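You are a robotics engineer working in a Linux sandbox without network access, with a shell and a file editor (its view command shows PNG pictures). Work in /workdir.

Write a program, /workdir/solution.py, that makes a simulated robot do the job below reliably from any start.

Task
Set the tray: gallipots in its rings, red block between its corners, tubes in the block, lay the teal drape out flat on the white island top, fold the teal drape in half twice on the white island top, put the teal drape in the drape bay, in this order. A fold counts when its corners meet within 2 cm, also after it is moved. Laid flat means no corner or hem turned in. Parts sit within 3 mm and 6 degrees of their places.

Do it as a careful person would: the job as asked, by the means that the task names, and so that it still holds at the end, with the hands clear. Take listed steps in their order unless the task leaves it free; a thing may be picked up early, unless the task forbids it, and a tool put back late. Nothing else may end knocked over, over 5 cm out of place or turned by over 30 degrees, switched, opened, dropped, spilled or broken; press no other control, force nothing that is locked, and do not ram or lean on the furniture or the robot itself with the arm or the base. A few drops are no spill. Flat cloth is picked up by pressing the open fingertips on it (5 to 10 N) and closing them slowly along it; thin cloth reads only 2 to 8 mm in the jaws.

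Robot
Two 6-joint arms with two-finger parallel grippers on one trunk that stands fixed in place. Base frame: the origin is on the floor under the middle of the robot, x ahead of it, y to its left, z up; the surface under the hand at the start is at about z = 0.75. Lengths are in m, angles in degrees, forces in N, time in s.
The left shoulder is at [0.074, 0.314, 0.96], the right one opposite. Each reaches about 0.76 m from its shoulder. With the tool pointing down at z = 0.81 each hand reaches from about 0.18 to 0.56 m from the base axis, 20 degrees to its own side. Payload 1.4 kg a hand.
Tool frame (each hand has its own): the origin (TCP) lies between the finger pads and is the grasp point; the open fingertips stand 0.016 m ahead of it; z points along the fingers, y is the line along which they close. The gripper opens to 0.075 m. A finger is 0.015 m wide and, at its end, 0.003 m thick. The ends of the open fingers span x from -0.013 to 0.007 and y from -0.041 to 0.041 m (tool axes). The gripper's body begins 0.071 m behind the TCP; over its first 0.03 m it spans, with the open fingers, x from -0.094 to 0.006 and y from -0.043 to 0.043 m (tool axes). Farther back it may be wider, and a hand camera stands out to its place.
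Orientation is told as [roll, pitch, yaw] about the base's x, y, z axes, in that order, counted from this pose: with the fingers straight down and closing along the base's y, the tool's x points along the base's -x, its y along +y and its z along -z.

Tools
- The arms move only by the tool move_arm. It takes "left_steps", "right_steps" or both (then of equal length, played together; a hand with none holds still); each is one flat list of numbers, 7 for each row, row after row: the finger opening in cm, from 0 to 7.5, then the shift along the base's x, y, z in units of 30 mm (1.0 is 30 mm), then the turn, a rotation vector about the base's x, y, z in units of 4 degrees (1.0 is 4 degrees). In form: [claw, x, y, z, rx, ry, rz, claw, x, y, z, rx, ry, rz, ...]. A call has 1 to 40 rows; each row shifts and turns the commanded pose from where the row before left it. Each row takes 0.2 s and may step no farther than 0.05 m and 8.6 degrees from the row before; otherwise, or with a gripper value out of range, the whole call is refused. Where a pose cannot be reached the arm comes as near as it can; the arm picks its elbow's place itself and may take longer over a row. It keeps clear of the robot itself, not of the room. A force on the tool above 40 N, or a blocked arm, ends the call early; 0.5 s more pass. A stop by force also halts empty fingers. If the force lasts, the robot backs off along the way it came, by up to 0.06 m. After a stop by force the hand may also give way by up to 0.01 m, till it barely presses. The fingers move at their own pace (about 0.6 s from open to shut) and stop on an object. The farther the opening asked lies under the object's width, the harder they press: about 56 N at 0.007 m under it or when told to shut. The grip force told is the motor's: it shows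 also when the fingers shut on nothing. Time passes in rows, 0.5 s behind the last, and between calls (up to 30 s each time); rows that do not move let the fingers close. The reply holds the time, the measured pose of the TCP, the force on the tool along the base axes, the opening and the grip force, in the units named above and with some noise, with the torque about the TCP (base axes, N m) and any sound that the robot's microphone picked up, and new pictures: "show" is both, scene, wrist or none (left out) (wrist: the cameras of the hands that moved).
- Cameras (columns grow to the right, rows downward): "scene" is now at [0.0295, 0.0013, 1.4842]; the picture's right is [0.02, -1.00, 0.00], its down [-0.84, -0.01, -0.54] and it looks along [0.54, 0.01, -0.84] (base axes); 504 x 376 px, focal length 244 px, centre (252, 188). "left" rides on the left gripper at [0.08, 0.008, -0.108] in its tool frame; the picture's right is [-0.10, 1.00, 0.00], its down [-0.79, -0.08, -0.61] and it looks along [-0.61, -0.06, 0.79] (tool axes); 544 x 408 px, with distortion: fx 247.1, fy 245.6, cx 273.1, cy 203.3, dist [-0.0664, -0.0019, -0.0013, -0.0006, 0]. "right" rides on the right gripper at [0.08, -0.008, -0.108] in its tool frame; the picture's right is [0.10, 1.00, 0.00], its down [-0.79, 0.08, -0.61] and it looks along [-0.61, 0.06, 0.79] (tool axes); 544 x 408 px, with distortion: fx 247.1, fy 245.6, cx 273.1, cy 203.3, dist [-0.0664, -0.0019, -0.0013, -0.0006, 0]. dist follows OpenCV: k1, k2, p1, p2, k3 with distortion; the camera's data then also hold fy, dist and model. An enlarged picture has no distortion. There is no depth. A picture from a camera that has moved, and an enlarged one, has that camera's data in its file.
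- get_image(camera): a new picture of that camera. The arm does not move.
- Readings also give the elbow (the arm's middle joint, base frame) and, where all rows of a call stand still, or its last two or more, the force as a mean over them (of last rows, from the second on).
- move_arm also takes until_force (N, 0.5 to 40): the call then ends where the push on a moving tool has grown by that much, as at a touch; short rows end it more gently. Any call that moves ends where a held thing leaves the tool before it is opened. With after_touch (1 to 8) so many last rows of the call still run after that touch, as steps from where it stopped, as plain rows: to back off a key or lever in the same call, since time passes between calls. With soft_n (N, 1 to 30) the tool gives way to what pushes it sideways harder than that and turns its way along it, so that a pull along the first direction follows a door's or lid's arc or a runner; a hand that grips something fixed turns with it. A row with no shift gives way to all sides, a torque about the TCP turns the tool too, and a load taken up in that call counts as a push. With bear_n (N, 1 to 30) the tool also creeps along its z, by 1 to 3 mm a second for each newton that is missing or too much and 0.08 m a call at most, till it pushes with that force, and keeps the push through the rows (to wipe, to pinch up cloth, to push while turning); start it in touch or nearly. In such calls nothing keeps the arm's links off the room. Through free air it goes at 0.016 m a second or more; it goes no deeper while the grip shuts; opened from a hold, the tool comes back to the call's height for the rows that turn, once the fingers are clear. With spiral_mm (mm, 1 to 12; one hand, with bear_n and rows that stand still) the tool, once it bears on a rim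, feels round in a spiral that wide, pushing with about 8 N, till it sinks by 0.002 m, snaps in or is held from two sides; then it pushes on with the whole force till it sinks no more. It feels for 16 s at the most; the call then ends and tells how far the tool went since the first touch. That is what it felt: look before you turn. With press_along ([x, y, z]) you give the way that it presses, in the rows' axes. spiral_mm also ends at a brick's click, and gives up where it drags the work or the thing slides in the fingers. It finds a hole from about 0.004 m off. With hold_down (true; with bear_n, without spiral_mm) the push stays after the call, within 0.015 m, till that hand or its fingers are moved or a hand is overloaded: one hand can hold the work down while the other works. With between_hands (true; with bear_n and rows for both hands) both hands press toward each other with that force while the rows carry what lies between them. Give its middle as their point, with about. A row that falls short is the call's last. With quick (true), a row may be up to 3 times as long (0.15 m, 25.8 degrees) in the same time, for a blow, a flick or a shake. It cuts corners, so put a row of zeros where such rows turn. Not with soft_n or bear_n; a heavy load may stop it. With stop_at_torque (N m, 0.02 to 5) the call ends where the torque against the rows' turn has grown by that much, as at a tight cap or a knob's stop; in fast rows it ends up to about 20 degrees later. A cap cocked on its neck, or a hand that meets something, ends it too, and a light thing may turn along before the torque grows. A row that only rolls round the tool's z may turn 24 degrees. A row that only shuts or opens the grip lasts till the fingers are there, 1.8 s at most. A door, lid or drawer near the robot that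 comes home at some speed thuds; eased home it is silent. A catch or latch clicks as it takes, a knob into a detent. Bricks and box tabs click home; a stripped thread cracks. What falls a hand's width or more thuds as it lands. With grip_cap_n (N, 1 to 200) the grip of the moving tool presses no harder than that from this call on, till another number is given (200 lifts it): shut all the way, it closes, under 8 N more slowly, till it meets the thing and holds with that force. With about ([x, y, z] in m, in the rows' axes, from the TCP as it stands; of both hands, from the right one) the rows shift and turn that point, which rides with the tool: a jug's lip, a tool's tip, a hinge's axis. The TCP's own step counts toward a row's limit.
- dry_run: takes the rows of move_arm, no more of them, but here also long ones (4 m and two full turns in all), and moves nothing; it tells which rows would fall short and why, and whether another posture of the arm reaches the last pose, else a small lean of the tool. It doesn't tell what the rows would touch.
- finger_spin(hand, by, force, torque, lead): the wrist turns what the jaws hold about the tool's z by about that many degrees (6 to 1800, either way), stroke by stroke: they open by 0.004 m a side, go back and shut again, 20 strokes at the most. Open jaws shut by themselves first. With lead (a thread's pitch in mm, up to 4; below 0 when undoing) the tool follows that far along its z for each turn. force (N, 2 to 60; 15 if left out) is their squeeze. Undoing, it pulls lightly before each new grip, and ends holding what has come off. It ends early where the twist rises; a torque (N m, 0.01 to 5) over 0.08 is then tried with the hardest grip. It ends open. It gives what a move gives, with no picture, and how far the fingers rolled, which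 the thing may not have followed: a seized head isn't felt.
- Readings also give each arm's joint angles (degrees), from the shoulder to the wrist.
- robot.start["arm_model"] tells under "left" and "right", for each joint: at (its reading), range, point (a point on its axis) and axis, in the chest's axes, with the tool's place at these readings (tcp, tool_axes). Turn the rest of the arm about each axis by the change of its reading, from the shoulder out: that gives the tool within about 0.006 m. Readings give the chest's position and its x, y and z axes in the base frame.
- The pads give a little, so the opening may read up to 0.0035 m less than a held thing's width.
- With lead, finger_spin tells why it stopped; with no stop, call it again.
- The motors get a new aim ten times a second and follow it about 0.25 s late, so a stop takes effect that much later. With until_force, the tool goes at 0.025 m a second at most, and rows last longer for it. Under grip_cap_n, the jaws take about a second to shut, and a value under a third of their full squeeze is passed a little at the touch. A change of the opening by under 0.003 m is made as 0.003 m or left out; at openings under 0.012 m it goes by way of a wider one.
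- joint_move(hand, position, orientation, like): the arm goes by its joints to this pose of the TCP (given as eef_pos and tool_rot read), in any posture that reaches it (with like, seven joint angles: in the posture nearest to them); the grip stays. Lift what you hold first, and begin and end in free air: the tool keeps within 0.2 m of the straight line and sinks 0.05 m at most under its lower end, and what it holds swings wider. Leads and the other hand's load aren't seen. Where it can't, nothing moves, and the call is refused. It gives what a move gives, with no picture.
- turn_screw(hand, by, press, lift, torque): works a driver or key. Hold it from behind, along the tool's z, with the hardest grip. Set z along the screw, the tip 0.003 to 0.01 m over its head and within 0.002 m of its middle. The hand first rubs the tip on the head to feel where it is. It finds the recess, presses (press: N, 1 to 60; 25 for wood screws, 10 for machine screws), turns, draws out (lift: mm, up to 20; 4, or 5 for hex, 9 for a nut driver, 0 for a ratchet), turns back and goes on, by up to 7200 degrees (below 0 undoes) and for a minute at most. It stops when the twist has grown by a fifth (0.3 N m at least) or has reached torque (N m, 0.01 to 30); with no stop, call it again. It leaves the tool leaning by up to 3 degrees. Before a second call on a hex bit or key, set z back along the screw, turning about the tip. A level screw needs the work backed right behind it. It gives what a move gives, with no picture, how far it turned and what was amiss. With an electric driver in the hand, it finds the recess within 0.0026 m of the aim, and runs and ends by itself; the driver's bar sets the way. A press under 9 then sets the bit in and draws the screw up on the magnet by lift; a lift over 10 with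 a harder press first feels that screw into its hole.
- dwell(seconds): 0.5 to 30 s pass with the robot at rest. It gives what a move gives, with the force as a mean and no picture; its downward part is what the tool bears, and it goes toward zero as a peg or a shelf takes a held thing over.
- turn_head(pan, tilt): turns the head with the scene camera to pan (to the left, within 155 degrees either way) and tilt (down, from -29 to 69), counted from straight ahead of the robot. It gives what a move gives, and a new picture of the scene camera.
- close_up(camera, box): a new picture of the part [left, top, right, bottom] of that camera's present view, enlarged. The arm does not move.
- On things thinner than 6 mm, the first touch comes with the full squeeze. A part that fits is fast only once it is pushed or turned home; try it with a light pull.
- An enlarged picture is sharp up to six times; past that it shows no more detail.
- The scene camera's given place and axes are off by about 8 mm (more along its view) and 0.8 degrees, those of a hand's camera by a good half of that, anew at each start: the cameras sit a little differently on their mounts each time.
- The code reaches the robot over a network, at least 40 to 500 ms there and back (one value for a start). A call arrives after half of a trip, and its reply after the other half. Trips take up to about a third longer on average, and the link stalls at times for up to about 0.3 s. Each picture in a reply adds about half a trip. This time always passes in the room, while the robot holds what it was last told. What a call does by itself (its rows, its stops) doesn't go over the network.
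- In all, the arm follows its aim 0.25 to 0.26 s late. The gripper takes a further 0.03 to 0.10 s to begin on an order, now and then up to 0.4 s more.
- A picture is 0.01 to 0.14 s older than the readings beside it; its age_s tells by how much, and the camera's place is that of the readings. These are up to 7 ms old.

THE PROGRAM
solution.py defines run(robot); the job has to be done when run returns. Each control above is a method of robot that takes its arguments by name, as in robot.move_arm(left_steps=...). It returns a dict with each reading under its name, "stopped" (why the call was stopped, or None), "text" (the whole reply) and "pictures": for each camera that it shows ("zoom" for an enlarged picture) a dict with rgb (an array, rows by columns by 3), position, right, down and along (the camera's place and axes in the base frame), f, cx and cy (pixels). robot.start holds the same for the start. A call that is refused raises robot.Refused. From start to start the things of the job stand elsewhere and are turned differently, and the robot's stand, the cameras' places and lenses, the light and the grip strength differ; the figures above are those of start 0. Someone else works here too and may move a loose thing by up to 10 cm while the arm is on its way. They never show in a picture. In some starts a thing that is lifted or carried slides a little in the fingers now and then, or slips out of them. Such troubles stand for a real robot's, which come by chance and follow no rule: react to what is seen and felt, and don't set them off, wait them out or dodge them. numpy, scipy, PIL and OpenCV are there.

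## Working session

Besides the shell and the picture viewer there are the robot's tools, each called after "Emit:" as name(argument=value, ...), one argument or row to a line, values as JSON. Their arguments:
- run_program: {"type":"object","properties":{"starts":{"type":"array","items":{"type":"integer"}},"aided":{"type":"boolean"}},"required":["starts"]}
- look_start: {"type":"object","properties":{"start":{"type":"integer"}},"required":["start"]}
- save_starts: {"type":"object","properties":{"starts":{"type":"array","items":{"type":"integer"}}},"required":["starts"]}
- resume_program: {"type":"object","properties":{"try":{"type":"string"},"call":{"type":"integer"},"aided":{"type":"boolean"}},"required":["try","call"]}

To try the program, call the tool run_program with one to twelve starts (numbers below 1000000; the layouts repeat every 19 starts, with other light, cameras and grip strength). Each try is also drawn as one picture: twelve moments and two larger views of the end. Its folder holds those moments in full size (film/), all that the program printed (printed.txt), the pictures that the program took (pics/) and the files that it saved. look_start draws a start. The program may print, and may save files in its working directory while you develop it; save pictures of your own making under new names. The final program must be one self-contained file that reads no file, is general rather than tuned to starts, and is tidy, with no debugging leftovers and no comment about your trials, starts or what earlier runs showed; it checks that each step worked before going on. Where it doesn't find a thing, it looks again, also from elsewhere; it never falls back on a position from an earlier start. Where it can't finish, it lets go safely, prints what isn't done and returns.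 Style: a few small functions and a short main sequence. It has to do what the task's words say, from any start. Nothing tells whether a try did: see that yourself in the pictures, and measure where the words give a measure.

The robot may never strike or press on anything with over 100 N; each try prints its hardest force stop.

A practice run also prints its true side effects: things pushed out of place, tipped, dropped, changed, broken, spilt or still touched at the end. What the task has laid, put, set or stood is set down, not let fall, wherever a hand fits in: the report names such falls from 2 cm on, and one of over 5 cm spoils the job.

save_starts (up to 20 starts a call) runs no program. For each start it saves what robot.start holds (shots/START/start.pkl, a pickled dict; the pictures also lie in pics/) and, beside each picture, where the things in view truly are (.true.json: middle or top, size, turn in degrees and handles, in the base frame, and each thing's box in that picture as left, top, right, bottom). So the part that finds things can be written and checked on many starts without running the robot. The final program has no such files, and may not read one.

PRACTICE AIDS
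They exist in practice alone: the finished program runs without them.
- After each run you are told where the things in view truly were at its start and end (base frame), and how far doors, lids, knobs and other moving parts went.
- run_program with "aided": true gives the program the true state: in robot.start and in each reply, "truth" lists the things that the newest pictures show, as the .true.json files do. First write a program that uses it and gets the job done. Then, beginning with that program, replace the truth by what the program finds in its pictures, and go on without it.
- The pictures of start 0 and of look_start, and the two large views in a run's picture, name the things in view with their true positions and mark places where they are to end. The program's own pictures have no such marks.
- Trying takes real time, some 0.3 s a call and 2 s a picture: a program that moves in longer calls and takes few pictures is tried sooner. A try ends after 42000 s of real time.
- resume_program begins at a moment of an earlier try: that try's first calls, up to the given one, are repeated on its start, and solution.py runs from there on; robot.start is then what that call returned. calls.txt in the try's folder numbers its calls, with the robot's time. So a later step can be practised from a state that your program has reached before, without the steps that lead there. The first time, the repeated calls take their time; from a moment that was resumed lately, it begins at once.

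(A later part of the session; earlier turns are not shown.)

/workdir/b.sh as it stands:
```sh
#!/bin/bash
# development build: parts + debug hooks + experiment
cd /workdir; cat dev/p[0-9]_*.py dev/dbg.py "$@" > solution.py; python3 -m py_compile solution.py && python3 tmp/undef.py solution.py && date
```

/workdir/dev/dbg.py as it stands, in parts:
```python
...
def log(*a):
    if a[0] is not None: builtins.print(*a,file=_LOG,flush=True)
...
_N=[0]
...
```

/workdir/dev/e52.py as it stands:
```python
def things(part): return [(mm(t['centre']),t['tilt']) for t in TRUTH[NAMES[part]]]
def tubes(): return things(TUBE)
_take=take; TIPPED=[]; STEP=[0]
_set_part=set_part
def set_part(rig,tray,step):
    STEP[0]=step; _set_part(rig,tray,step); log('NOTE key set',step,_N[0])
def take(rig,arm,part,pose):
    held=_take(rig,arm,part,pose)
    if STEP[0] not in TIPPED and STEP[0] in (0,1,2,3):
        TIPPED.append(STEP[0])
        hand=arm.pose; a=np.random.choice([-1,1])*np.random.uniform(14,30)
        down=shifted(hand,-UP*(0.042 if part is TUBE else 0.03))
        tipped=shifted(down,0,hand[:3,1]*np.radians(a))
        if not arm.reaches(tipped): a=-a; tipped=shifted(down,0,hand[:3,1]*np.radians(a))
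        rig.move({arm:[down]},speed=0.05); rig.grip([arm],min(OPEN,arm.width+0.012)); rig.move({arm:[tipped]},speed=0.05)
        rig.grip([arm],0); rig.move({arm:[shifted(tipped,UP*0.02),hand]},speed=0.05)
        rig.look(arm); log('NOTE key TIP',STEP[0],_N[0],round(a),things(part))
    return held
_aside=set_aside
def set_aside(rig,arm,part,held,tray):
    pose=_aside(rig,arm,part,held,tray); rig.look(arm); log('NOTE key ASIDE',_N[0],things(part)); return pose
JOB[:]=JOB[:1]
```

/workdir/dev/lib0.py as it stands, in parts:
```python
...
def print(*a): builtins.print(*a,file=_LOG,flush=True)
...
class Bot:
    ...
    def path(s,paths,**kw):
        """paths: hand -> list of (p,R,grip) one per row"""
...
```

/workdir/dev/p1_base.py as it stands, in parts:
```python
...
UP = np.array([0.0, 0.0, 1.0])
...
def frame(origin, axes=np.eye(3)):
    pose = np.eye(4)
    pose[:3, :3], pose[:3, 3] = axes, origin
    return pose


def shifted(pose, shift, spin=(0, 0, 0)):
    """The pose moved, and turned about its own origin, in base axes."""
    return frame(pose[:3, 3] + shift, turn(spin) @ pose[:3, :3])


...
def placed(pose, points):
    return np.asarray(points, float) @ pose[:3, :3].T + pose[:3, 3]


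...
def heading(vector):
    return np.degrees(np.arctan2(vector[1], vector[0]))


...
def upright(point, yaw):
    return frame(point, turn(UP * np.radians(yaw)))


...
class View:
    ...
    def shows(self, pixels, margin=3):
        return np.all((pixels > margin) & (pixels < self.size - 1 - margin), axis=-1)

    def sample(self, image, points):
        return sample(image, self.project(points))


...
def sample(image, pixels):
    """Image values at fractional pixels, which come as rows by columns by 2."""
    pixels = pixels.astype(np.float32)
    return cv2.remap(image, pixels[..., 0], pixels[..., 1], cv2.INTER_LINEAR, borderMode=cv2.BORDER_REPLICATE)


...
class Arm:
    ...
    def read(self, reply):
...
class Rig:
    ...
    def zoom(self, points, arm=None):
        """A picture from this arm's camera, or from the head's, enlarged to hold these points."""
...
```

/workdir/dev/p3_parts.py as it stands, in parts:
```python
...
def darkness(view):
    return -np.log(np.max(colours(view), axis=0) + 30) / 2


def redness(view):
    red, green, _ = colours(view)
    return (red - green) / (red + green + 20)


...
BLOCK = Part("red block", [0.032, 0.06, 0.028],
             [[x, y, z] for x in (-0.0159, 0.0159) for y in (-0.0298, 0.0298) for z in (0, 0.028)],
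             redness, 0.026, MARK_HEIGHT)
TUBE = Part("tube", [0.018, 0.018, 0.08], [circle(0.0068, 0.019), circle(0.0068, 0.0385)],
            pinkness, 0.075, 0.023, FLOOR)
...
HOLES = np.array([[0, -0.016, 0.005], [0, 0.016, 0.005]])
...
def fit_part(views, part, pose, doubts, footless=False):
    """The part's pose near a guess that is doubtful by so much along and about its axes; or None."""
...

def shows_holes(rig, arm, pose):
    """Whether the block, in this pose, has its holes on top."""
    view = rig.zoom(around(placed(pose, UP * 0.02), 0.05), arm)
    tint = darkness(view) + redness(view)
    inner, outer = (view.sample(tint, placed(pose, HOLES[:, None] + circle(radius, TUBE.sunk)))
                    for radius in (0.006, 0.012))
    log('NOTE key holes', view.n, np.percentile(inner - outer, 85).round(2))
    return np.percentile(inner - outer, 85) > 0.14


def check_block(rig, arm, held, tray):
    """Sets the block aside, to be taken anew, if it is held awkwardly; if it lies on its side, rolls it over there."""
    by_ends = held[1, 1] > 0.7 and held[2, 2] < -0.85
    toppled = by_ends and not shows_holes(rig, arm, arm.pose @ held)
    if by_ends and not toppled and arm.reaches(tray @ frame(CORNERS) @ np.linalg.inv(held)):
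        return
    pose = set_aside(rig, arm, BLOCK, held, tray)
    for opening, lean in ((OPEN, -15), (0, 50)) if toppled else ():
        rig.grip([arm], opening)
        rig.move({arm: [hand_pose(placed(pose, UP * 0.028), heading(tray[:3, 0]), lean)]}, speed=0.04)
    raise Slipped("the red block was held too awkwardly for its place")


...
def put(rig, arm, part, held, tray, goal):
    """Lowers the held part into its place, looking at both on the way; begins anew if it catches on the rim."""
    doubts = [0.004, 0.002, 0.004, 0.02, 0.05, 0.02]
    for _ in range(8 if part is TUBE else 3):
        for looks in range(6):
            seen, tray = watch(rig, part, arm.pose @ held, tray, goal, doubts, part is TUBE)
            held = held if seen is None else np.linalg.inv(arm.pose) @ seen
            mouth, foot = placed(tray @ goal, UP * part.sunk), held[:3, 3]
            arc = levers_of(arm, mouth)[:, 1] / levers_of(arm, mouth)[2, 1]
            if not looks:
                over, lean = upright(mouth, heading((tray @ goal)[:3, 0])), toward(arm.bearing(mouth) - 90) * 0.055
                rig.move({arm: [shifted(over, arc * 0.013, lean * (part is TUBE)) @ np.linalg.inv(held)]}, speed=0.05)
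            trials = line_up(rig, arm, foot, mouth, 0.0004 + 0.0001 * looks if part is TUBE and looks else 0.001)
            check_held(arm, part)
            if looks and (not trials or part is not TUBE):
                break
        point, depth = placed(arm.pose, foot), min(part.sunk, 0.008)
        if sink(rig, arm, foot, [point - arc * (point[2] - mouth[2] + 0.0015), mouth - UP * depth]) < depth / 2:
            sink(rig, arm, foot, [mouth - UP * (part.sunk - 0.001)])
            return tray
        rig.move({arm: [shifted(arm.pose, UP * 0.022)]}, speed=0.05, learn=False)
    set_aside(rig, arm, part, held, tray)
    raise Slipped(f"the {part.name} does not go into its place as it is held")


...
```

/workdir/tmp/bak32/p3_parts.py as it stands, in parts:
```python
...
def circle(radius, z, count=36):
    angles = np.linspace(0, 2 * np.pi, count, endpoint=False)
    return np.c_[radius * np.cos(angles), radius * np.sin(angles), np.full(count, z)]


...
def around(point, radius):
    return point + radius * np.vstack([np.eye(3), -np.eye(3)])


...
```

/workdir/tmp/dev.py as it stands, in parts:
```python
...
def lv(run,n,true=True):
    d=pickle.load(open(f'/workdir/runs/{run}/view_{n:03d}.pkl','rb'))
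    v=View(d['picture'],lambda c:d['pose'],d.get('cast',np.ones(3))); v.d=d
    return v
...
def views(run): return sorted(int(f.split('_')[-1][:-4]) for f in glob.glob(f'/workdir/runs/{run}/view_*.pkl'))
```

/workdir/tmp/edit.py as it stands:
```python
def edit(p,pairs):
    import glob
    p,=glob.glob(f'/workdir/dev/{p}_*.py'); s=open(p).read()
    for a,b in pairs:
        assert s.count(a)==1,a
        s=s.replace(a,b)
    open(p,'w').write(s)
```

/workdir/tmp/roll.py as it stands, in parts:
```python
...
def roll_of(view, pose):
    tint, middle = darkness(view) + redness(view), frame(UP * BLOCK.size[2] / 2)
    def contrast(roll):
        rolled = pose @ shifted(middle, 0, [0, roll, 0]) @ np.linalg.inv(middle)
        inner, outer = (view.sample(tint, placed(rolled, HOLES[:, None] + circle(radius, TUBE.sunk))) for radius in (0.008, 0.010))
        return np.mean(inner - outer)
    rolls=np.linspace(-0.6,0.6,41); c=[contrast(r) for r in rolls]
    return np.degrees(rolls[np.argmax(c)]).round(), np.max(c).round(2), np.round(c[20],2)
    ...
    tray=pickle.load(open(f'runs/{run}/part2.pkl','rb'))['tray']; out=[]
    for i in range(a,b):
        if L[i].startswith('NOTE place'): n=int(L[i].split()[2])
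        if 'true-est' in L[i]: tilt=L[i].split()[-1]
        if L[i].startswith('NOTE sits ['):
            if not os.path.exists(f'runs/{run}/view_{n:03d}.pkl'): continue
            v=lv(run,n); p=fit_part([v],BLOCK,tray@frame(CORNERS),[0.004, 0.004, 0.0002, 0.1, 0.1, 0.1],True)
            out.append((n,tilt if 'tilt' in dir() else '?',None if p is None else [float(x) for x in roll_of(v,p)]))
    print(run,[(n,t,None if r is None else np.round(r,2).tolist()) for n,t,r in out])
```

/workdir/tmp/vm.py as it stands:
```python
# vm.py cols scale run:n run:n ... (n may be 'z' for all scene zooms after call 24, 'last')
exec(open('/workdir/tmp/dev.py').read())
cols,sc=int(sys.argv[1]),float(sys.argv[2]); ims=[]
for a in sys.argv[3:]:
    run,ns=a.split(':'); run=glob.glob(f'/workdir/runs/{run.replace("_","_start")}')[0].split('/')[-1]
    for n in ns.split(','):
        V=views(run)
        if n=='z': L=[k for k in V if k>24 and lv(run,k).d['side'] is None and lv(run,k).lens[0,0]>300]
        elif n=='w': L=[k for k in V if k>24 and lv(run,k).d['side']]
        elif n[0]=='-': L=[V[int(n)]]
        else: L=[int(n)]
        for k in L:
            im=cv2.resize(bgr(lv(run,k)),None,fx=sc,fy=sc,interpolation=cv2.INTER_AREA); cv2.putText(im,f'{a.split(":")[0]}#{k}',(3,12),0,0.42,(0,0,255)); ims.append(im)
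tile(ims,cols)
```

```bash
cd /workdir && python3 - <<'EOF'
s=open('tmp/roll.py').read()
s=s[:s.index("    for i in range(a,b):")]+'''    for i in range(a,b):
        if L[i].startswith('NOTE place'):
            n=int(L[i].split()[2])
            if not os.path.exists(f'runs/{run}/view_{n:03d}.pkl'): continue
            v=lv(run,n)
            if v.d['width']>0.065: continue
            tilt=v.d['truth'].get('red tube block',[{}])[0].get('tilt')
            p=fit_part([v],BLOCK,upright(v.d['tool'][:3,3]-UP*0.026,heading(tray[:3,0])),[0.004, 0.002, 0.004, 0.02, 0.05, 0.02],False)
            out.append((n,tilt,None if p is None else [float(x) for x in roll_of(v,p)]))
    print(run,[(n,t,None if r is None else np.round(r,2).tolist()) for n,t,r in out])
'''
open('tmp/roll2.py','w').write(s)
EOF
python3 tmp/roll2.py
```

```text
57
154_start181 [(94, 1, [-2.0, 0.15, 0.15]), (100, 1, [0.0, 0.14, 0.14])]
154_start183 [(97, 3, [-2.0, 0.21, 0.21]), (102, 2, [0.0, 0.24, 0.24])]
154_start185 [(98, 1, [-2.0, 0.21, 0.2]), (108, 1, [34.0, 0.08, 0.03]), (118, 3, [34.0, 0.06, 0.02]), (125, 4, [-2.0, 0.21, 0.21]), (129, 5, [34.0, 0.07, 0.01]), (136, 4, [0.0, 0.25, 0.25]), (140, 5, [34.0, 0.07, 0.02]), (148, 4, [-17.0, 0.06, 0.04]), (171, 7, [0.0, 0.07, 0.07]), (179, 7, [0.0, 0.1, 0.1])]
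154_start187 [(102, 0, [2.0, 0.18, 0.18]), (110, 1, [0.0, 0.2, 0.2]), (118, 3, [2.0, 0.19, 0.19]), (129, 3, None), (136, 4, [2.0, 0.23, 0.22]), (143, 2, [-2.0, 0.22, 0.22]), (158, 5, None), (166, 3, [2.0, 0.25, 0.24]), (177, 5, [0.0, 0.17, 0.17]), (184, 3, [2.0, 0.24, 0.23]), (188, 4, [2.0, 0.18, 0.17]), (194, 3, [0.0, 0.24, 0.24]), (230, 9, [-2.0, 0.07, 0.06]), (236, 9, [0.0, 0.06, 0.06])]
154_start189 [(116, 10, [-2.0, 0.26, 0.25]), (123, 4, [-2.0, 0.19, 0.18])]
154_start191 [(110, 1, [-2.0, 0.21, 0.21]), (115, 1, [-3.0, 0.22, 0.21])]
156_start181 [(104, 1, [3.0, 0.41, 0.34]), (111, 2, [0.0, 0.4, 0.4])]
156_start182 [(125, 0, [3.0, 0.36, 0.29]), (137, 2, [2.0, 0.32, 0.3])]
156_start183 [(107, 1, [3.0, 0.36, 0.35]), (116, 2, [0.0, 0.33, 0.33])]
156_start184 [(94, 1, [3.0, 0.35, 0.33]), (100, 2, [2.0, 0.33, 0.32])]
156_start185 [(97, 1, [2.0, 0.44, 0.43]), (107, 1, [2.0, 0.43, 0.42])]
156_start186 [(101, 3, [2.0, 0.48, 0.47]), (109, 1, [0.0, 0.43, 0.43])]
156_start187 [(100, 0, [3.0, 0.32, 0.28]), (107, 1, [2.0, 0.32, 0.31])]
156_start188 [(100, 1, [0.0, 0.48, 0.48]), (105, 1, [0.0, 0.51, 0.51])]
156_start191 [(105, 1, [2.0, 0.4, 0.38]), (112, 2, [0.0, 0.4, 0.4])]
156_start193 [(104, 1, [2.0, 0.28, 0.27]), (113, 1, [0.0, 0.28, 0.28])]
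156_start194 [(104, 2, [-2.0, 0.57, 0.56]), (111, 2, [-3.0, 0.58, 0.52])]
156_start195 [(105, 1, [0.0, 0.48, 0.48]), (113, 2, [2.0, 0.46, 0.45])]
157_start157 [(96, 4, [-3.0, 0.28, 0.21]), (103, 4, [-2.0, 0.28, 0.27])]
157_start164 [(97, 1, [3.0, 0.33, 0.32]), (108, 2, [0.0, 0.31, 0.31])]
157_start168 [(98, 1, [3.0, 0.33, 0.32]), (107, 2, [2.0, 0.34, 0.34])]
157_start173 [(103, 4, [0.0, 0.44, 0.44]), (111, 2, [0.0, 0.42, 0.42])]
157_start182 [(99, 3, [2.0, 0.32, 0.31]), (106, 1, [2.0, 0.3, 0.3])]
157_start186 [(109, 1, [3.0, 0.5, 0.44]), (117, 2, [0.0, 0.46, 0.46])]
157_start187 [(104, 0, [3.0, 0.35, 0.32]), (113, 2, [-2.0, 0.27, 0.27])]
157_start188 [(98, 1, [0.0, 0.5, 0.5]), (107, 1, [0.0, 0.49, 0.49])]
157_start191 [(97, 2, [2.0, 0.38, 0.35]), (105, 2, [2.0, 0.35, 0.34])]
157_start193 [(128, 90, [-31.0, -0.0, -0.03]), (132, 91, [-34.0, -0.0, -0.03]), (140, 90, [-34.0, 0.0, -0.03]), (147, 90, [-29.0, -0.0, -0.03])]
157_start194 [(112, 1, [-2.0, 0.6, 0.59]), (118, 2, [-2.0, 0.56, 0.52])]
161_start151 [(147, 1, None), (152, 2, None)]
161_start157 [(105, 3, [0.0, 0.3, 0.3]), (111, 2, [2.0, 0.28, 0.28])]
161_start160 [(98, 1, [2.0, 0.42, 0.42]), (103, 1, [0.0, 0.4, 0.4])]
161_start164 [(100, 4, [3.0, 0.28, 0.27]), (110, 2, [0.0, 0.26, 0.26])]
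161_start168 [(104, 1, [0.0, 0.33, 0.33]), (111, 1, [0.0, 0.29, 0.29])]
161_start173 [(100, 1, [2.0, 0.5, 0.47]), (109, 2, [2.0, 0.44, 0.44])]
161_start179 [(100, 2, [3.0, 0.46, 0.41]), (110, 2, [0.0, 0.41, 0.41])]
161_start181 [(106, 1, [3.0, 0.41, 0.34]), (114, 2, [0.0, 0.36, 0.36])]
161_start187 [(108, 0, [3.0, 0.36, 0.34]), (119, 2, [0.0, 0.31, 0.31])]
161_start188 [(104, 1, [2.0, 0.49, 0.49]), (111, 1, [0.0, 0.52, 0.52])]
161_start191 [(96, 1, [3.0, 0.41, 0.36]), (104, 2, [2.0, 0.38, 0.36])]
161_start193 [(103, 4, [2.0, 0.29, 0.29]), (108, 1, [0.0, 0.26, 0.26])]
172_start237 [(91, 3, [0.0, 0.35, 0.35]), (98, 1, [0.0, 0.32, 0.32])]
172_start239 [(126, 1, [3.0, 0.28, 0.26]), (133, 2, [2.0, 0.26, 0.26])]
172_start244 [(113, 0, [3.0, 0.36, 0.35]), (118, 1, [0.0, 0.34, 0.34])]
172_start249 [(108, 4, [-2.0, 0.4, 0.38]), (115, 3, [-2.0, 0.32, 0.32])]
172_start250 [(112, 1, [2.0, 0.39, 0.38]), (120, 3, [2.0, 0.36, 0.35])]
172_start251 [(108, 1, [0.0, 0.61, 0.61]), (116, 1, [-2.0, 0.63, 0.62])]
173_start237 [(97, 3, [2.0, 0.33, 0.33]), (103, 1, [0.0, 0.3, 0.3])]
173_start239 [(102, 1, [3.0, 0.29, 0.26]), (111, 2, [0.0, 0.29, 0.29])]
173_start244 [(150, 0, [3.0, 0.44, 0.42]), (158, 2, [2.0, 0.39, 0.38])]
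173_start249 [(106, 1, [2.0, 0.41, 0.38]), (115, 2, [2.0, 0.39, 0.39])]
173_start250 [(107, 1, [0.0, 0.3, 0.3]), (123, 2, [0.0, 0.29, 0.29])]
173_start251 [(102, 1, [0.0, 0.61, 0.61]), (108, 1, [-2.0, 0.59, 0.57])]
176_start11 [(259, 16, [19.0, 0.2, 0.01]), (266, 15, [17.0, 0.25, 0.04])]
176_start272 [(211, 24, [34.0, 0.05, -0.0]), (219, 24, None), (250, 7, [7.0, 0.49, 0.28]), (258, 6, [5.0, 0.48, 0.3])]
176_start3 [(246, 2, [-2.0, 0.22, 0.22]), (255, 1, [2.0, 0.2, 0.2])]
176_start9 [(259, 16, [21.0, 0.24, -0.02]), (266, 16, [19.0, 0.28, 0.0])]
```

```bash
cd /workdir && grep -n "def reaches" -B2 -A22 dev/p1_base.py; grep -n "def aims" -A32 dev/p1_base.py; grep -n "def solve" -A30 dev/p1_base.py; grep -n "^class Failed" -A8 dev/p1_base.py; grep -n "def shifted" -A4 dev/p1_base.py
```

```text
265-        return max(0, 50 - np.degrees(angles[2])) + 3000 * crowding
266-
267:    def reaches(self, *poses):
268-        return all(self.strain(pose) < np.inf for pose in poses)
269-
270-    def room(self, angles, force=0):
271-        """The hand's distance from the robot's stand, from the island and from what stands on it."""
272-        aim = angles + self.yielding(angles, -UP * force) if force else angles
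273-        told, true = self.hull(aim)[:len(HAND_BALLS)], self.hull(angles + self.offsets)
274-        stand = (np.abs(told[:, :3]) - told[:, 3:] - STAND).max(1).min()
275-        return min(stand, (true[:, 2] - true[:, 3]).min() - TOP - 0.006, ball_gap(true, self.obstacles))
276-
277-    def yielding(self, angles, push):
278-        """How far the joints' aims have to lie beyond their angles for the tool to push so."""
279-        return self.forward(angles)[1][:3].T @ push / STIFFNESS
280-
281-    def bearing(self, point):
282-        return heading(point - self.points[0])
283-
284-    def true_tool(self, angles, told, offsets):
285-        return self.forward(angles + offsets)[0] @ np.linalg.inv(self.forward(angles)[0]) @ told
286-
287-    @property
288-    def pose(self):
289-        return self.true_tool(self.angles, self.told, self.offsets)
309:    def aims(self, poses, push):
310-        """Joint aims that follow the poses, leading friction and pushing with the given force."""
311-        angles, aims = self.angles, []
312-        for pose in poses:
313-            before, angles = angles, self.solve(pose, angles)[0]
314-            if np.linalg.norm(self.forward(angles + self.offsets)[0][:3, 3] - pose[:3, 3]) > 0.01:
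315-                raise Failed(f"a place is out of the {self.side} arm's reach")
316-            self.way = np.clip(self.way + (angles - before) / np.radians(0.06), -1, 1)
317-            lead = (self.lead[0] * (1 - self.way) + self.lead[1] * (1 + self.way)) / 2
318-            aims.append(angles + lead + self.yielding(angles, push))
319-        self.goal = angles
320-        return aims
321-
322-    def learn_lead(self):
323-        self.aim = self.angles + np.clip(self.aim - self.angles, -0.035, 0.035)
324-        short = np.clip(self.goal - self.angles, -0.01, 0.01) * 0.6
325-        self.lead += np.outer([1, 0], short * (self.way < -0.5)) + np.outer([0, 1], short * (self.way > 0.5))
326-        self.lead = np.clip(self.lead, np.array([-3 * FRICTION, -FRICTION]), np.array([FRICTION, 3 * FRICTION]))
327-
328-    def row(self, aim, opening):
329-        step = gap(self.forward(self.aim)[0], self.forward(aim)[0])
330-        self.aim = aim
331-        return [opening * 100, *(step[:3] / 0.03), *(np.degrees(step[3:]) / 4)]
332-
333-
334-def ball_gap(some, others):
335-    gaps = np.linalg.norm(some[:, None, :3] - others[:, :3], axis=2) - some[:, 3:] - others[:, 3]
336-    return gaps.min(initial=1.0)
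337-
338-
339-def damped_solve(matrix, wanted, damping):
340-    return matrix.T @ np.linalg.solve(matrix @ matrix.T + damping ** 2 * np.eye(len(wanted)), wanted)
341-
243:    def solve(self, pose, angles=None):
244-        """Joint readings that put the tool at this true pose, and whether they reach it."""
245-        if angles is None:
246-            swing = np.radians(self.bearing(pose[:3, 3])) * self.axes[0, 2]
247-            angles = np.r_[swing, np.radians([25, 95, 50, 90, 0])]
248-        weight, miss = np.array([1, 1, 1, 0.2, 0.2, 0.2]), 0
249-        for _ in range(30):
250-            now, jacobian = self.forward(angles + self.offsets)
251-            error = gap(now, pose) * weight
252-            if np.linalg.norm(error) < 5e-5 or abs(miss - np.linalg.norm(error)) < 0.01 * miss:
253-                break
254-            miss = np.linalg.norm(error)
255-            step = damped_solve(jacobian * weight[:, None], error, 0.01)
256-            angles = np.clip(angles + step * min(1, 0.4 / np.abs(step).max()), *self.limits.T)
257-        return angles, np.linalg.norm(error) < 1e-3
258-
259-    def strain(self, pose, other=NO_BALLS, force=0):
260-        """How awkward a pose is: infinite where it is out of reach or the hand has no room."""
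261-        angles, found = self.solve(pose)
262-        if not found or np.any(np.abs(angles[:, None] - self.limits) < 0.05) or self.room(angles, force) < 0:
263-            return np.inf
264-        crowding = max(0, 0.045 - ball_gap(self.hull(angles + self.offsets), other))
265-        return max(0, 50 - np.degrees(angles[2])) + 3000 * crowding
266-
267-    def reaches(self, *poses):
268-        return all(self.strain(pose) < np.inf for pose in poses)
269-
270-    def room(self, angles, force=0):
271-        """The hand's distance from the robot's stand, from the island and from what stands on it."""
272-        aim = angles + self.yielding(angles, -UP * force) if force else angles
273-        told, true = self.hull(aim)[:len(HAND_BALLS)], self.hull(angles + self.offsets)
15:class Failed(Exception):
16-    """A step did not work, and trying again has not helped."""
17-
18-
19-class Slipped(Failed):
20-    """A thing has left its place or the fingers; the step can begin again."""
21-
22-
23-# ---------------------------------------------------------------- geometry
39:def shifted(pose, shift, spin=(0, 0, 0)):
40-    """The pose moved, and turned about its own origin, in base axes."""
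41-    return frame(pose[:3, 3] + shift, turn(spin) @ pose[:3, :3])
42-
43-
```

```bash
cd /workdir && python3 - <<'EOF'
exec(open('tmp/edit.py').read())
s=open('dev/p3_parts.py').read()
old=s[s.index('def shows_holes'):s.index('def check_block')]
edit('p3',[
(old,'''def hole_contrasts(rig, arm, pose, rolls, radii):
    """How much darker the block is inside its holes than around them, if it is rolled so far about its length."""
    view, middle = rig.zoom(around(placed(pose, UP * 0.02), 0.05), arm), frame(UP * BLOCK.size[2] / 2)
    tint = darkness(view) + redness(view)
    poses = [pose @ shifted(middle, 0, [0, roll, 0]) @ np.linalg.inv(middle) for roll in rolls]
    rings = (np.vstack(HOLES[:, None] + circle(radius, TUBE.sunk)) for radius in radii)
    inner, outer = (view.sample(tint, np.array([placed(rolled, ring) for rolled in poses])) for ring in rings)
    return inner - outer


def shows_holes(rig, arm, pose):
    """Whether the block, in this pose, has its holes on top."""
    return np.percentile(hole_contrasts(rig, arm, pose, [0], (0.006, 0.012)), 85) > 0.14


def is_tipped(rig, arm, pose):
    """Whether the block has rolled away from this pose in the fingers, which its outline hardly shows."""
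    rolls = np.linspace(-0.6, 0.6, 25)
    contrasts = hole_contrasts(rig, arm, pose, rolls, (0.008, 0.01)).mean(1)
    log('NOTE key tipped', _N[0], np.degrees(rolls[contrasts.argmax()]).round(), contrasts.max().round(2), contrasts[10:15].max().round(2))
    return contrasts.max() > contrasts[np.abs(rolls) < 0.11].max() + 0.08


'''),
('''                break
        point, depth = placed''','''                break
        if part is BLOCK and seen is not None and is_tipped(rig, arm, arm.pose @ held):
            break
        point, depth = placed'''),
('''    """Lowers the held part into its place, looking at both on the way; begins anew if it catches on the rim."""''',
'''    """Lowers the held part into its place, looking at both on the way, and begins anew if it catches on the rim.

    A part that will not go in as it is held is set aside, to be taken anew.
    """'''),
])
EOF
sed -e 's/STEP\[0\] in (0,1,2,3)/STEP[0]==2/' -e 's/uniform(14,30)/uniform(9,21)/' dev/e52.py > dev/e53.py; echo 'PLACES[:]=PLACES[:3]' >> dev/e53.py; ./b.sh dev/d0.py dev/e53.py
```

```text
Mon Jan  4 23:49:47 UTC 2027
```

Emit:
run_program(
  starts=[9,11,4,0],
  aided=true,
)

```text
start 9: the program ran to its end; ended at 190 s after 160 calls; force stops 0; side effects: none; picture: runs/177_start9/film.png
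truly, at the start (base frame, m): steel gallipot middle [0.295, 0.306, 0.765], turned -78.0 degrees; steel gallipot middle [0.361, 0.283, 0.765], turned -91.0 degrees; red tube block middle [0.435, 0.279, 0.764], turned -99.0 degrees; flushing tube middle [0.529, 0.255, 0.794], turned -75.0 degrees; flushing tube middle [0.571, 0.266, 0.794], turned -75.0 degrees; teal drape middle [0.462, -0.344, 0.756], its own corners [[0.314, -0.248, 0.751], [0.423, -0.584, 0.751], [0.583, -0.43, 0.751], [0.482, -0.108, 0.751]], 48% lying open; white island top top [0.475, -0.265, 0.75], turned -90.0 degrees; drape bay top [0.486, 0.08, 0.754], turned -90.0 degrees; transfer tray middle [0.428, 0.08, 0.76], turned -90.0 degrees; island labels drawer middle [0.36, 0.015, 0.617], slid to 0.0 (shut 0.0, open 0.361); white tube stand middle [0.55, 0.261, 0.763], turned -75.0 degrees
truly, at the end (base frame, m): steel gallipot middle [0.299, 0.168, 0.769], turned -78.0 degrees; steel gallipot middle [0.299, 0.099, 0.769], turned -88.0 degrees; red tube block middle [0.3, 0.005, 0.768], turned -90.0 degrees; flushing tube middle [0.529, 0.255, 0.794], turned -75.0 degrees; flushing tube middle [0.571, 0.266, 0.794], turned -75.0 degrees; teal drape middle [0.462, -0.344, 0.756], its own corners [[0.314, -0.248, 0.751], [0.423, -0.584, 0.751], [0.583, -0.43, 0.751], [0.482, -0.108, 0.751]], 48% lying open; white island top top [0.475, -0.265, 0.75], turned -90.0 degrees; drape bay top [0.486, 0.08, 0.754], turned -90.0 degrees; island denuding drawer middle [0.36, -0.595, 0.617], slid to 0.0 (shut 0.0, open 0.361)
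truly, parts that move: island labels drawer slides from 0 (shut) to 361 (open) mm: 0 at the start, 0 to 0 on the way, 0 at the end; island denuding drawer slides from 0 (shut) to 361 (open) mm: 0 at the start, 0 to 0 on the way, 0 at the end; island tissue drawer slides from 0 (shut) to 361 (open) mm: 0 at the start, 0 to 0 on the way, 0 at the end

start 11: the program ran to its end; ended at 299 s after 262 calls; force stops 0; side effects: none; picture: runs/177_start11/film.png
truly, at the start (base frame, m): steel gallipot middle [0.26, 0.421, 0.765], turned 161.0 degrees; steel gallipot middle [0.35, 0.411, 0.765], turned -94.0 degrees; red tube block middle [0.465, 0.419, 0.764], turned 109.0 degrees; flushing tube middle [0.581, 0.422, 0.794], turned -111.0 degrees; flushing tube middle [0.623, 0.407, 0.794], turned -111.0 degrees; teal drape middle [0.469, -0.171, 0.756], its own corners [[0.376, -0.021, 0.751], [0.332, -0.371, 0.751], [0.543, -0.3, 0.751], [0.587, 0.035, 0.751]], 47% lying open; white island top top [0.475, -0.115, 0.75], turned -90.0 degrees; drape bay top [0.486, 0.23, 0.754], turned -90.0 degrees; transfer tray middle [0.428, 0.23, 0.76], turned -90.0 degrees; white tube stand middle [0.602, 0.414, 0.763], turned -111.0 degrees; island labels drawer middle [0.36, 0.165, 0.617], slid to 0.0 (shut 0.0, open 0.361)
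truly, at the end (base frame, m): steel gallipot middle [0.299, 0.318, 0.77], turned 133.0 degrees; steel gallipot middle [0.299, 0.248, 0.769], turned -114.0 degrees; red tube block middle [0.3, 0.155, 0.768], turned 89.0 degrees; flushing tube middle [0.583, 0.424, 0.794], turned -113.0 degrees; flushing tube middle [0.624, 0.407, 0.794], turned -112.0 degrees; teal drape middle [0.469, -0.171, 0.756], its own corners [[0.376, -0.021, 0.751], [0.332, -0.371, 0.751], [0.543, -0.3, 0.751], [0.587, 0.035, 0.751]], 47% lying open; white island top top [0.475, -0.115, 0.75], turned -90.0 degrees; drape bay top [0.486, 0.23, 0.754], turned -90.0 degrees; yellow carry incubator lid middle [0.329, -0.855, 0.913], turned to -0.0 degrees (shut 0.0, open 95.0); yellow carry incubator middle [0.34, -0.855, 0.838], turned 90.0 degrees; island denuding drawer middle [0.36, -0.445, 0.617], slid to 0.0 (shut 0.0, open 0.361); yellow carry incubator latch middle [0.447, -0.855, 0.933], turned to 0.0 degrees (shut 0.0, open 90.0); transfer tray middle [0.428, 0.23, 0.76], turned -90.0 degrees
truly, parts that move: island labels drawer slides from 0 (shut) to 361 (open) mm: 0 at the start, 0 to 0 on the way, 0 at the end; island denuding drawer slides from 0 (shut) to 361 (open) mm: 0 at the start, 0 to 0 on the way, 0 at the end; yellow carry incubator lid turns from 0 (shut) to 95 (open) degrees: -0 at the start, -0 to -0 on the way, -0 at the end; yellow carry incubator latch turns from 0 (shut) to 90 (open) degrees: 0 at the start, 0 to 0 on the way, 0 at the end; island tissue drawer slides from 0 (shut) to 361 (open) mm: 0 at the start, 0 to 0 on the way, 0 at the end

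start 4: the program ran to its end; ended at 166 s after 143 calls; force stops 0; side effects: none; picture: runs/177_start4/film.png
truly, at the start (base frame, m): steel gallipot middle [0.306, 0.308, 0.765], turned -158.0 degrees; steel gallipot middle [0.438, 0.328, 0.765], turned -105.0 degrees; red tube block middle [0.497, 0.331, 0.764], turned -91.0 degrees; flushing tube middle [0.553, 0.345, 0.794], turned -90.0 degrees; flushing tube middle [0.597, 0.345, 0.794], turned -90.0 degrees; teal drape middle [0.443, -0.259, 0.756], its own corners [[0.305, -0.148, 0.751], [0.378, -0.493, 0.751], [0.554, -0.357, 0.751], [0.486, -0.026, 0.751]], 47% lying open; white island top top [0.525, -0.215, 0.75], turned -90.0 degrees; drape bay top [0.536, 0.13, 0.754], turned -90.0 degrees; transfer tray middle [0.478, 0.13, 0.76], turned -90.0 degrees; island labels drawer middle [0.41, 0.065, 0.617], slid to 0.0 (shut 0.0, open 0.361); white tube stand middle [0.575, 0.345, 0.763], turned -90.0 degrees
truly, at the end (base frame, m): steel gallipot middle [0.349, 0.148, 0.769], turned -160.0 degrees; steel gallipot middle [0.349, 0.218, 0.769], turned -109.0 degrees; red tube block middle [0.348, 0.054, 0.77], turned -90.0 degrees; flushing tube middle [0.553, 0.345, 0.794], turned -90.0 degrees; flushing tube middle [0.597, 0.345, 0.794], turned -90.0 degrees; teal drape middle [0.443, -0.259, 0.756], its own corners [[0.305, -0.148, 0.751], [0.378, -0.493, 0.751], [0.554, -0.357, 0.751], [0.486, -0.026, 0.751]], 47% lying open; white island top top [0.525, -0.215, 0.75], turned -90.0 degrees; drape bay top [0.536, 0.13, 0.754], turned -90.0 degrees; island denuding drawer middle [0.41, -0.545, 0.617], slid to 0.0 (shut 0.0, open 0.361)
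truly, parts that move: island labels drawer slides from 0 (shut) to 361 (open) mm: 0 at the start, 0 to 0 on the way, 0 at the end; island denuding drawer slides from 0 (shut) to 361 (open) mm: 0 at the start, 0 to 0 on the way, 0 at the end; island tissue drawer slides from 0 (shut) to 361 (open) mm: 0 at the start, 0 to 0 on the way, 0 at the end

start 0: the program ran to its end; ended at 202 s after 162 calls; force stops 0; side effects: none; picture: runs/177_start0/film.png
truly, at the start (base frame, m): steel gallipot middle [0.287, 0.375, 0.765], turned -32.0 degrees; steel gallipot middle [0.36, 0.375, 0.765], turned -90.0 degrees; red tube block middle [0.425, 0.362, 0.764], turned -100.0 degrees; flushing tube middle [0.519, 0.37, 0.794], turned -107.0 degrees; flushing tube middle [0.561, 0.357, 0.794], turned -107.0 degrees; teal drape middle [0.434, -0.245, 0.756], its own corners [[0.354, -0.088, 0.751], [0.28, -0.433, 0.751], [0.496, -0.38, 0.751], [0.569, -0.05, 0.751]], 48% lying open; white island top top [0.475, -0.165, 0.75], turned -90.0 degrees; drape bay top [0.486, 0.18, 0.754], turned -90.0 degrees; transfer tray middle [0.428, 0.18, 0.76], turned -90.0 degrees; island labels drawer middle [0.36, 0.115, 0.617], slid to 0.0 (shut 0.0, open 0.361); white tube stand middle [0.54, 0.363, 0.763], turned -107.0 degrees
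truly, at the end (base frame, m): steel gallipot middle [0.299, 0.199, 0.769], turned -51.0 degrees; steel gallipot middle [0.3, 0.268, 0.769], turned -104.0 degrees; red tube block middle [0.299, 0.105, 0.768], turned -90.0 degrees; flushing tube middle [0.519, 0.37, 0.794], turned -107.0 degrees; flushing tube middle [0.561, 0.357, 0.794], turned -107.0 degrees; teal drape middle [0.434, -0.245, 0.756], its own corners [[0.354, -0.088, 0.751], [0.28, -0.433, 0.751], [0.496, -0.38, 0.751], [0.569, -0.05, 0.751]], 48% lying open; white island top top [0.475, -0.165, 0.75], turned -90.0 degrees; drape bay top [0.486, 0.18, 0.754], turned -90.0 degrees; island denuding drawer middle [0.36, -0.495, 0.617], slid to 0.0 (shut 0.0, open 0.361); yellow carry incubator lid middle [0.329, -0.905, 0.913], turned to -0.0 degrees (shut 0.0, open 95.0); yellow carry incubator middle [0.34, -0.905, 0.838], turned 90.0 degrees; white tube stand middle [0.54, 0.363, 0.763], turned -107.0 degrees
truly, parts that move: island labels drawer slides from 0 (shut) to 361 (open) mm: 0 at the start, 0 to 0 on the way, 0 at the end; island denuding drawer slides from 0 (shut) to 361 (open) mm: 0 at the start, 0 to 0 on the way, 0 at the end; yellow carry incubator lid turns from 0 (shut) to 95 (open) degrees: -0 at the start, -0 to -0 on the way, -0 at the end; island tissue drawer slides from 0 (shut) to 361 (open) mm: 0 at the start, 0 to 0 on the way, 0 at the end
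```

```bash
cd /workdir && for s in 9 11 4 0; do echo == $s; grep -E "NOTE key (TIP|ASIDE|set|SLIPPED|nudge|tipped)|NOTE sits|FAILED" runs/177_start$s/log.txt | cut -c1-220; done
```

```text
== 9
NOTE sits [-0.5  0.5 -0.  -0.9 -1.5 -0.3]
NOTE key set 0 54
NOTE sits [-0.8 -0.4 -0.1 -1.1 -0.8 -1.1]
NOTE key set 1 87
NOTE key TIP 2 105 -18 [([430, 280, 788], 19)]
NOTE key tipped 119 23.0 0.26 0.02
NOTE key ASIDE 122 [([385, 277, 769], 20)]
NOTE key SLIPPED the red block does not go into its place as it is held
NOTE key tipped 151 0.0 0.25 0.25
NOTE sits [-0.2  0.5  0.1 -0.3  0.4 -0.2]
NOTE key set 2 159
== 11
NOTE sits [-1.5  0.3  0.1 -0.7 -1.1 -0. ]
NOTE key set 0 61
NOTE sits [ 0.8  0.  -0.8 -0.1  1.1  0.5]
NOTE key set 1 93
NOTE key TIP 2 115 12 [([465, 421, 787], 13)]
NOTE key tipped 125 -17.0 0.03 0.01
NOTE sits [ 1.3 -2.5 -1.2 -5.7  1.6 -1. ]
NOTE key nudge
NOTE sits [ 0.4 -5.7  0.6 -3.6 -2.   1.6]
NOTE key nudge
NOTE sits [ 1.1 -6.9  0.2 -6.1  1.1  0.2]
NOTE key nudge
NOTE sits [ 0.8 -5.8 -0.1 -6.2 -0.5  0.4]
NOTE key nudge
NOTE key tipped 187 3.0 0.25 0.25
NOTE key tipped 205 0.0 0.22 0.22
NOTE key tipped 219 0.0 0.23 0.23
NOTE key ASIDE 224 [([390, 425, 764], 1)]
NOTE key SLIPPED the red block does not go into its place as it is held
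NOTE key tipped 253 0.0 0.23 0.23
NOTE sits [ 0.7 -0.2 -0.8  0.1  0.4 -0.7]
NOTE key set 2 261
== 4
NOTE sits [-0.6 -0.5 -0.4 -2.7 -2.8 -0.8]
NOTE key set 0 49
NOTE sits [-0.3  0.2 -0.7 -2.4 -2.8  0. ]
NOTE key set 1 80
NOTE key TIP 2 96 -11 [([489, 332, 795], 11)]
NOTE key ASIDE 100 [([449, 333, 764], 0)]
NOTE key SLIPPED the red block was held too awkwardly for its place
NOTE key tipped 134 -11.0 0.02 0.01
NOTE sits [-1.2  0.6  0.   0.3  1.1  0.4]
NOTE key set 2 142
== 0
NOTE sits [-0.7  0.3 -0.  -2.6 -2.6 -0.8]
NOTE key set 0 57
NOTE sits [ 0.2 -0.2  0.2 -1.2 -0.6 -1. ]
NOTE key set 1 90
NOTE key TIP 2 108 -10 [([422, 366, 788], 10)]
NOTE key tipped 121 11.0 0.43 0.29
NOTE key ASIDE 124 [([394, 375, 766], 7)]
NOTE key SLIPPED the red block does not go into its place as it is held
NOTE key tipped 153 3.0 0.3 0.3
NOTE sits [-0.8 -0.2 -0.4 -0.7  1.3 -0.4]
NOTE key set 2 161
```

```bash
cd /workdir && awk '/NOTE key ASIDE/{p=1} p{print}' runs/177_start4/log.txt | cut -c1-200 | grep -v "^creep" | head -70; python3 - <<'EOF'
exec(open('/workdir/tmp/dev.py').read())
for n in views('177_start4'):
    if n>95:
        v=lv('177_start4',n); t=v.d['truth']['red tube block'][0]; print(n,v.d['side'],t['centre'],t['tilt'])
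print(views('177_start11'))
EOF
python3 tmp/vm.py 4 0.6 177_4:-9,-8,-7,-6,-5,-4,-3,-2 177_11:125,187,205,219
```

```text
NOTE key ASIDE 100 [([449, 333, 764], 0)]
#101 move_arm t=120.3 | l n=1 at [0.4398 0.3357 0.8035] err [ 0.6  0.  28.7][-0.2 -3.8 -1.6  5.1 -0.5 -0.2] F[-1.  0.  1.] w=0.0748 g=0.2 
NOTE key obstacle l -0.007 102
#102 move_arm t=121.9 | l n=5 at [0.4421 0.3362 0.7845] err [3.6 0.3 6.6][-0.  -1.2  0.2 -0.3 -0.1 -0.1] F[-7.6 -0.1  1.6] w=0.0748 g=0.1 
NOTE key obstacle l -0.007 103
#103 move_arm t=123.4 | l n=1 at [0.4422 0.3372 0.7839] err [3.7 1.3 6. ][ 0.  -0.4 -0.9  0.6  0.5  0.2] F[-1.8  0.4  0.2] w=0.0598 g=20.2 
#104 move_arm t=125.9 | l n=10 at [0.4402 0.3379 0.7805] err [1.7 2.  2.6][ 0.  -0.3  0.1 -0.4  0.7 -0.1] F[-0.1 -0.4  6.2] w=0.0598 g=19.7 
NOTE key SLIPPED the red block was held too awkwardly for its place
#105 move_arm t=127.3 | l n=1 at [0.4405 0.3376 0.7811] err [2.  1.7 3.2][ 0.1 -0.3  0.1 -0.7  0.7 -0.2] F[0.2 0.5 1.2] w=0.0737 g=0.1 
#106 move_arm t=128.7 | l n=4 at [0.4004 0.3351 0.869 ] err [ 0.1 -1.3  3.1][-0.  -0.7 -0.1  0.5 -0.3  0.4] F[ 2.4  0.2 -2. ] w=0.0737 g=0.0 
#107 move_arm t=131.8 | l n=13 at [0.1702 0.5313 0.9399] err [ 0.2  1.3 -0.1][-0.   0.3 -0.3 -0.   0.1 -0.2] F[ 0.2 -0.7 -0.7] w=0.0737 g=0.0 
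#108 turn_head t=132.9 {'pan': -6, 'tilt': 58}
#109 close_up t=None {'camera': 'scene', 'box': [72, 119, 269, 266]}
NOTE survey [2, 1, 2]
#110 move_arm t=136.1 | l n=11 at [0.4505 0.3309 0.8666] err [-1.4 -4.8  0.6][ 0.4 -0.3  0.3  0.1 -0.7  0.2] F[-1.8  0.5  0.4] w=0.0737 g=0.0 
#111 close_up t=None {'camera': 'left', 'box': [209, 64, 354, 172]}
NOTE see red block 111 [48] [455.4 338.9 737.6]
#112 move_arm t=138.0 | l n=6 at [0.452  0.338  0.7979] err [-2.7 -0.9 -0.7][-0.  -0.1  0.4  0.1 -0.3 -0.1] F[-0.3 -0.7  2.1] w=0.0737 g=0.0 
#113 move_arm t=138.7 | l n=1 at [0.4551 0.3395 0.799 ] err [0.5 0.6 0.4][-0.   0.1 -0.3  0.2  0.1 -0.1] F[-4.  -0.3  0.4] w=0.0737 g=0.1 
#114 close_up t=None {'camera': 'left', 'box': [187, 78, 360, 208]}
NOTE see red block 114 [44] [452.4 340.5 744.8]
NOTE key obstacle l 0.001 115
#115 move_arm t=140.1 | l n=3 at [0.4515 0.3402 0.7697] err [-1.  -0.3 -1.1][ 0.   0.1  0.1 -0.   0.  -0. ] F[-1.6 -0.7  0.9] w=0.0737 g=0.1 
#116 close_up t=None {'camera': 'left', 'box': [172, 99, 380, 255]}
NOTE see red block 116 [47] [450.9 338.8 747.7]
NOTE key obstacle l 0.001 117
#117 move_arm t=141.8 | l n=1 at [0.4514 0.34   0.7694] err [-1.  -0.5 -1.4][ 0.1  0.1  0.2 -0.2  0.   0. ] F[0.9 0.1 0.4] w=0.0598 g=20.3 {'grip_cap_n': 20}
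NOTE width 0.0598 lean 2.0 J3 88.0
#118 move_arm t=143.1 | l n=4 at [0.4504 0.3374 0.8001] err [-0.6 -1.4 -3.7][ 0.2  0.7 -0.2  0.1 -0.  -0. ] F[ 1.   0.6 -4.4] w=0.0598 g=20.7 
#119 close_up t=None {'camera': 'left', 'box': [163, 101, 388, 270]}
#120 move_arm t=146.6 | l n=14 at [0.3537 0.062  0.8198] err [ 0.3  1.4 -2.2][-0.1  0.3  0.1 -0.1  0.2 -0.2] F[-3.2  2.7  0.9] w=0.0598 g=20.7 
#121 close_up t=None {'camera': 'left', 'box': [133, 68, 418, 281]}
#122 get_image t=None {'camera': 'left'} taken
NOTE place 121 [-0.3  0.3 -0.1]
NOTE part [36] [ 1.9 -0.3 -2.2 -0.4 -3.7  0.3]
NOTE    true-est [-3.3  0.2  3.3] tilt 93
#123 move_arm t=148.2 | l n=3 at [0.3589 0.0578 0.7958] err [ 0.2  0.9 -1.3][ 0.1 -0.2  0.6 -0.6  0.5  0.1] F[-4.2  3.2 -0.5] w=0.0598 g=20.3 
#124 move_arm t=148.9 | l n=1 at [0.3578 0.058  0.7943] err [-1.   1.2 -2.8][0.2 0.4 0.  0.1 0.5 0.1] F[-5.3  3.1 -0.9] w=0.0598 g=20.4 
#125 move_arm t=149.7 | l n=1 at [0.3582 0.0576 0.7948] err [-0.6  0.8 -2.3][ 0.2  0.3 -0.   0.   0.5  0.2] F[-0.9  0.3 -0.2] w=0.0598 g=20.3 
NOTE creep 2 [ 5.3 -3.2 10.7]
#126 close_up t=None {'camera': 'left', 'box': [139, 68, 410, 272]}
#127 get_image t=None {'camera': 'left'} taken
NOTE place 126 [0.3 0.7 0.5]
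NOTE part [39] [-0.4  0.2  1.3 -0.  -1.5  0.1]
NOTE    true-est [-3.2  0.   3.5] tilt 90
#128 move_arm t=150.9 | l n=1 at [0.3577 0.0574 0.7946] err [-1.1  0.6 -2.5][ 0.2  0.4 -0.   0.1  0.3  0.1] F[-1.9  0.8 -0.4] w=0.0598 g=20.6 
#129 move_arm t=151.6 | l n=1 at [0.358  0.0575 0.7943] err [-0.8  0.7 -2.8][ 0.1  0.5 -0.1  0.1  0.3  0.1] F[-1.4  1.  -0.7] w=0.0598 g=20.8 
#130 move_arm t=152.4 | l n=1 at [0.3567 0.0583 0.7925] err [-2.   1.5 -4.7][ 0.1  0.8 -0.1  0.2  0.4  0.1] F[-2.3  1.2 -0.6] w=0.0598 g=20.7 
#131 move_arm t=153.1 | l n=1 at [0.3565 0.0584 0.7926] err [-2.2  1.6 -4.6][ 0.1  0.7 -0.   0.2  0.4  0.1] F[-3.5  1.8 -0.4] w=0.0598 g=20.6 
#132 move_arm t=153.9 | l n=1 at [0.3576 0.0577 0.7934] err [-1.2  0.9 -3.8][ 0.1  0.8 -0.3  0.3  0.3  0.1] F[-5.3  3.4 -0.7] w=0.0598 g=20.6 
#133 move_arm t=154.7 | l n=1 at [0.3579 0.0573 0.7934] err [-0.9  0.5 -3.8][ 0.1  0.8 -0.3  0.2  0.3  0.1] F[-0.3  0.2  0.2] w=0.0598 g=20.5 
NOTE creep 6 [ 4.1 -4.  10.1]
#134 close_up t=None {'camera': 'left', 'box': [165, 97, 384, 262]}
NOTE key tipped 134 -11.0 0.02 0.01
#135 move_arm t=156.5 | l n=6 at [0.354  0.0606 0.7779] err [ -4.6   3.9 -19.5][ 0.   3.4 -0.6  0.   0.2 -0. ] F[-4.4  4.1  0.5] w=0.0598 g=20.4 
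NOTE sink [-0.5 -0.2  0.6]
#136 move_arm t=157.2 | l n=1 at [0.3544 0.0611 0.7782] err [ -4.2   4.3 -19.2][-0.1  3.3 -0.7  0.1  0.2 -0. ] F[-2.4  1.4 -0.7] w=0.0598 g=20.8 
NOTE sink [-0.1  0.2 -0.1]
#137 move_arm t=158.0 | l n=1 at [0.3543 0.0609 0.7791] err [ -4.3   4.2 -18.3][-0.   3.4 -0.9  0.4  0.2  0. ] F[-3.1  1.2  0.2] w=0.0718 g=0.0 
#138 move_arm t=159.4 | l n=4 at [0.3561 0.0608 0.8162] err [ 1.6 -0.3  3. ][-0.1  0.1 -0.8  0.8  0.1  0. ] F[ 0.1  0.1 -1.6] w=0.0718 g=0.1 
#139 close_up t=None {'camera': 'left', 'box': [172, 71, 374, 223]}
#140 get_image t=None {'camera': 'left'} taken
NOTE place 139 [0. 0. 0.]
NOTE part [32] [-1.7  0.8  0.   0.3  1.1  0.4]
NOTE    true-est [-0.9 -1.7  2. ] tilt 90
NOTE sits [-1.2  0.6  0.   0.3  1.1  0.4]
#141 move_arm t=160.9 | l n=3 at [0.3593 0.0596 0.8775] err [ 1.4 -0.1  2.5][-0.1  0.2 -0.9  0.7 -0.1 -0.1] F[-0.1 -0.6 -2.1] w=0.0718 g=0.0 
#142 move_arm t=164.7 | l n=16 at [0.1674 0.5318 0.9432] err [-2.5  1.9  3.3][ 0.  -0.9  0.1 -0.2  1.1  0.2] F[3.1 2.8 0.2] w=0.0718 g=0.1 
NOTE key set 2 142
DUMP part2 at call 142
96 left [0.489, 0.332, 0.795] 11
97 left [0.489, 0.332, 0.795] 11
100 left [0.449, 0.333, 0.764] 0
108 None [0.453, 0.327, 0.766] 90
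109 None [0.453, 0.327, 0.766] 90
111 left [0.453, 0.327, 0.766] 90
114 left [0.453, 0.327, 0.766] 90
116 left [0.453, 0.327, 0.766] 90
119 left [0.452, 0.328, 0.796] 90
121 left [0.348, 0.056, 0.813] 93
122 left [0.348, 0.056, 0.813] 93
126 left [0.351, 0.051, 0.789] 90
127 left [0.351, 0.051, 0.789] 90
134 left [0.351, 0.05, 0.787] 89
139 left [0.348, 0.054, 0.77] 90
140 left [0.348, 0.054, 0.77] 90
[0, 2, 3, 5, 7, 9, 11, 14, 16, 18, 20, 22, 23, 25, 28, 30, 34, 35, 49, 50, 58, 59, 62, 63, 65, 68, 70, 74, 75, 81, 82, 90, 91, 94, 95, 96, 97, 98, 99, 101, 105, 107, 115, 116, 118, 119, 123, 124, 125, 130, 131, 137, 138, 144, 145, 151, 152, 159, 160, 162, 164, 166, 169, 171, 172, 178, 179, 187, 190, 191, 198, 199, 205, 208, 209, 213, 214, 219, 224, 228, 229, 231, 233, 235, 238, 240, 241, 248, 249, 253, 258, 259]
```

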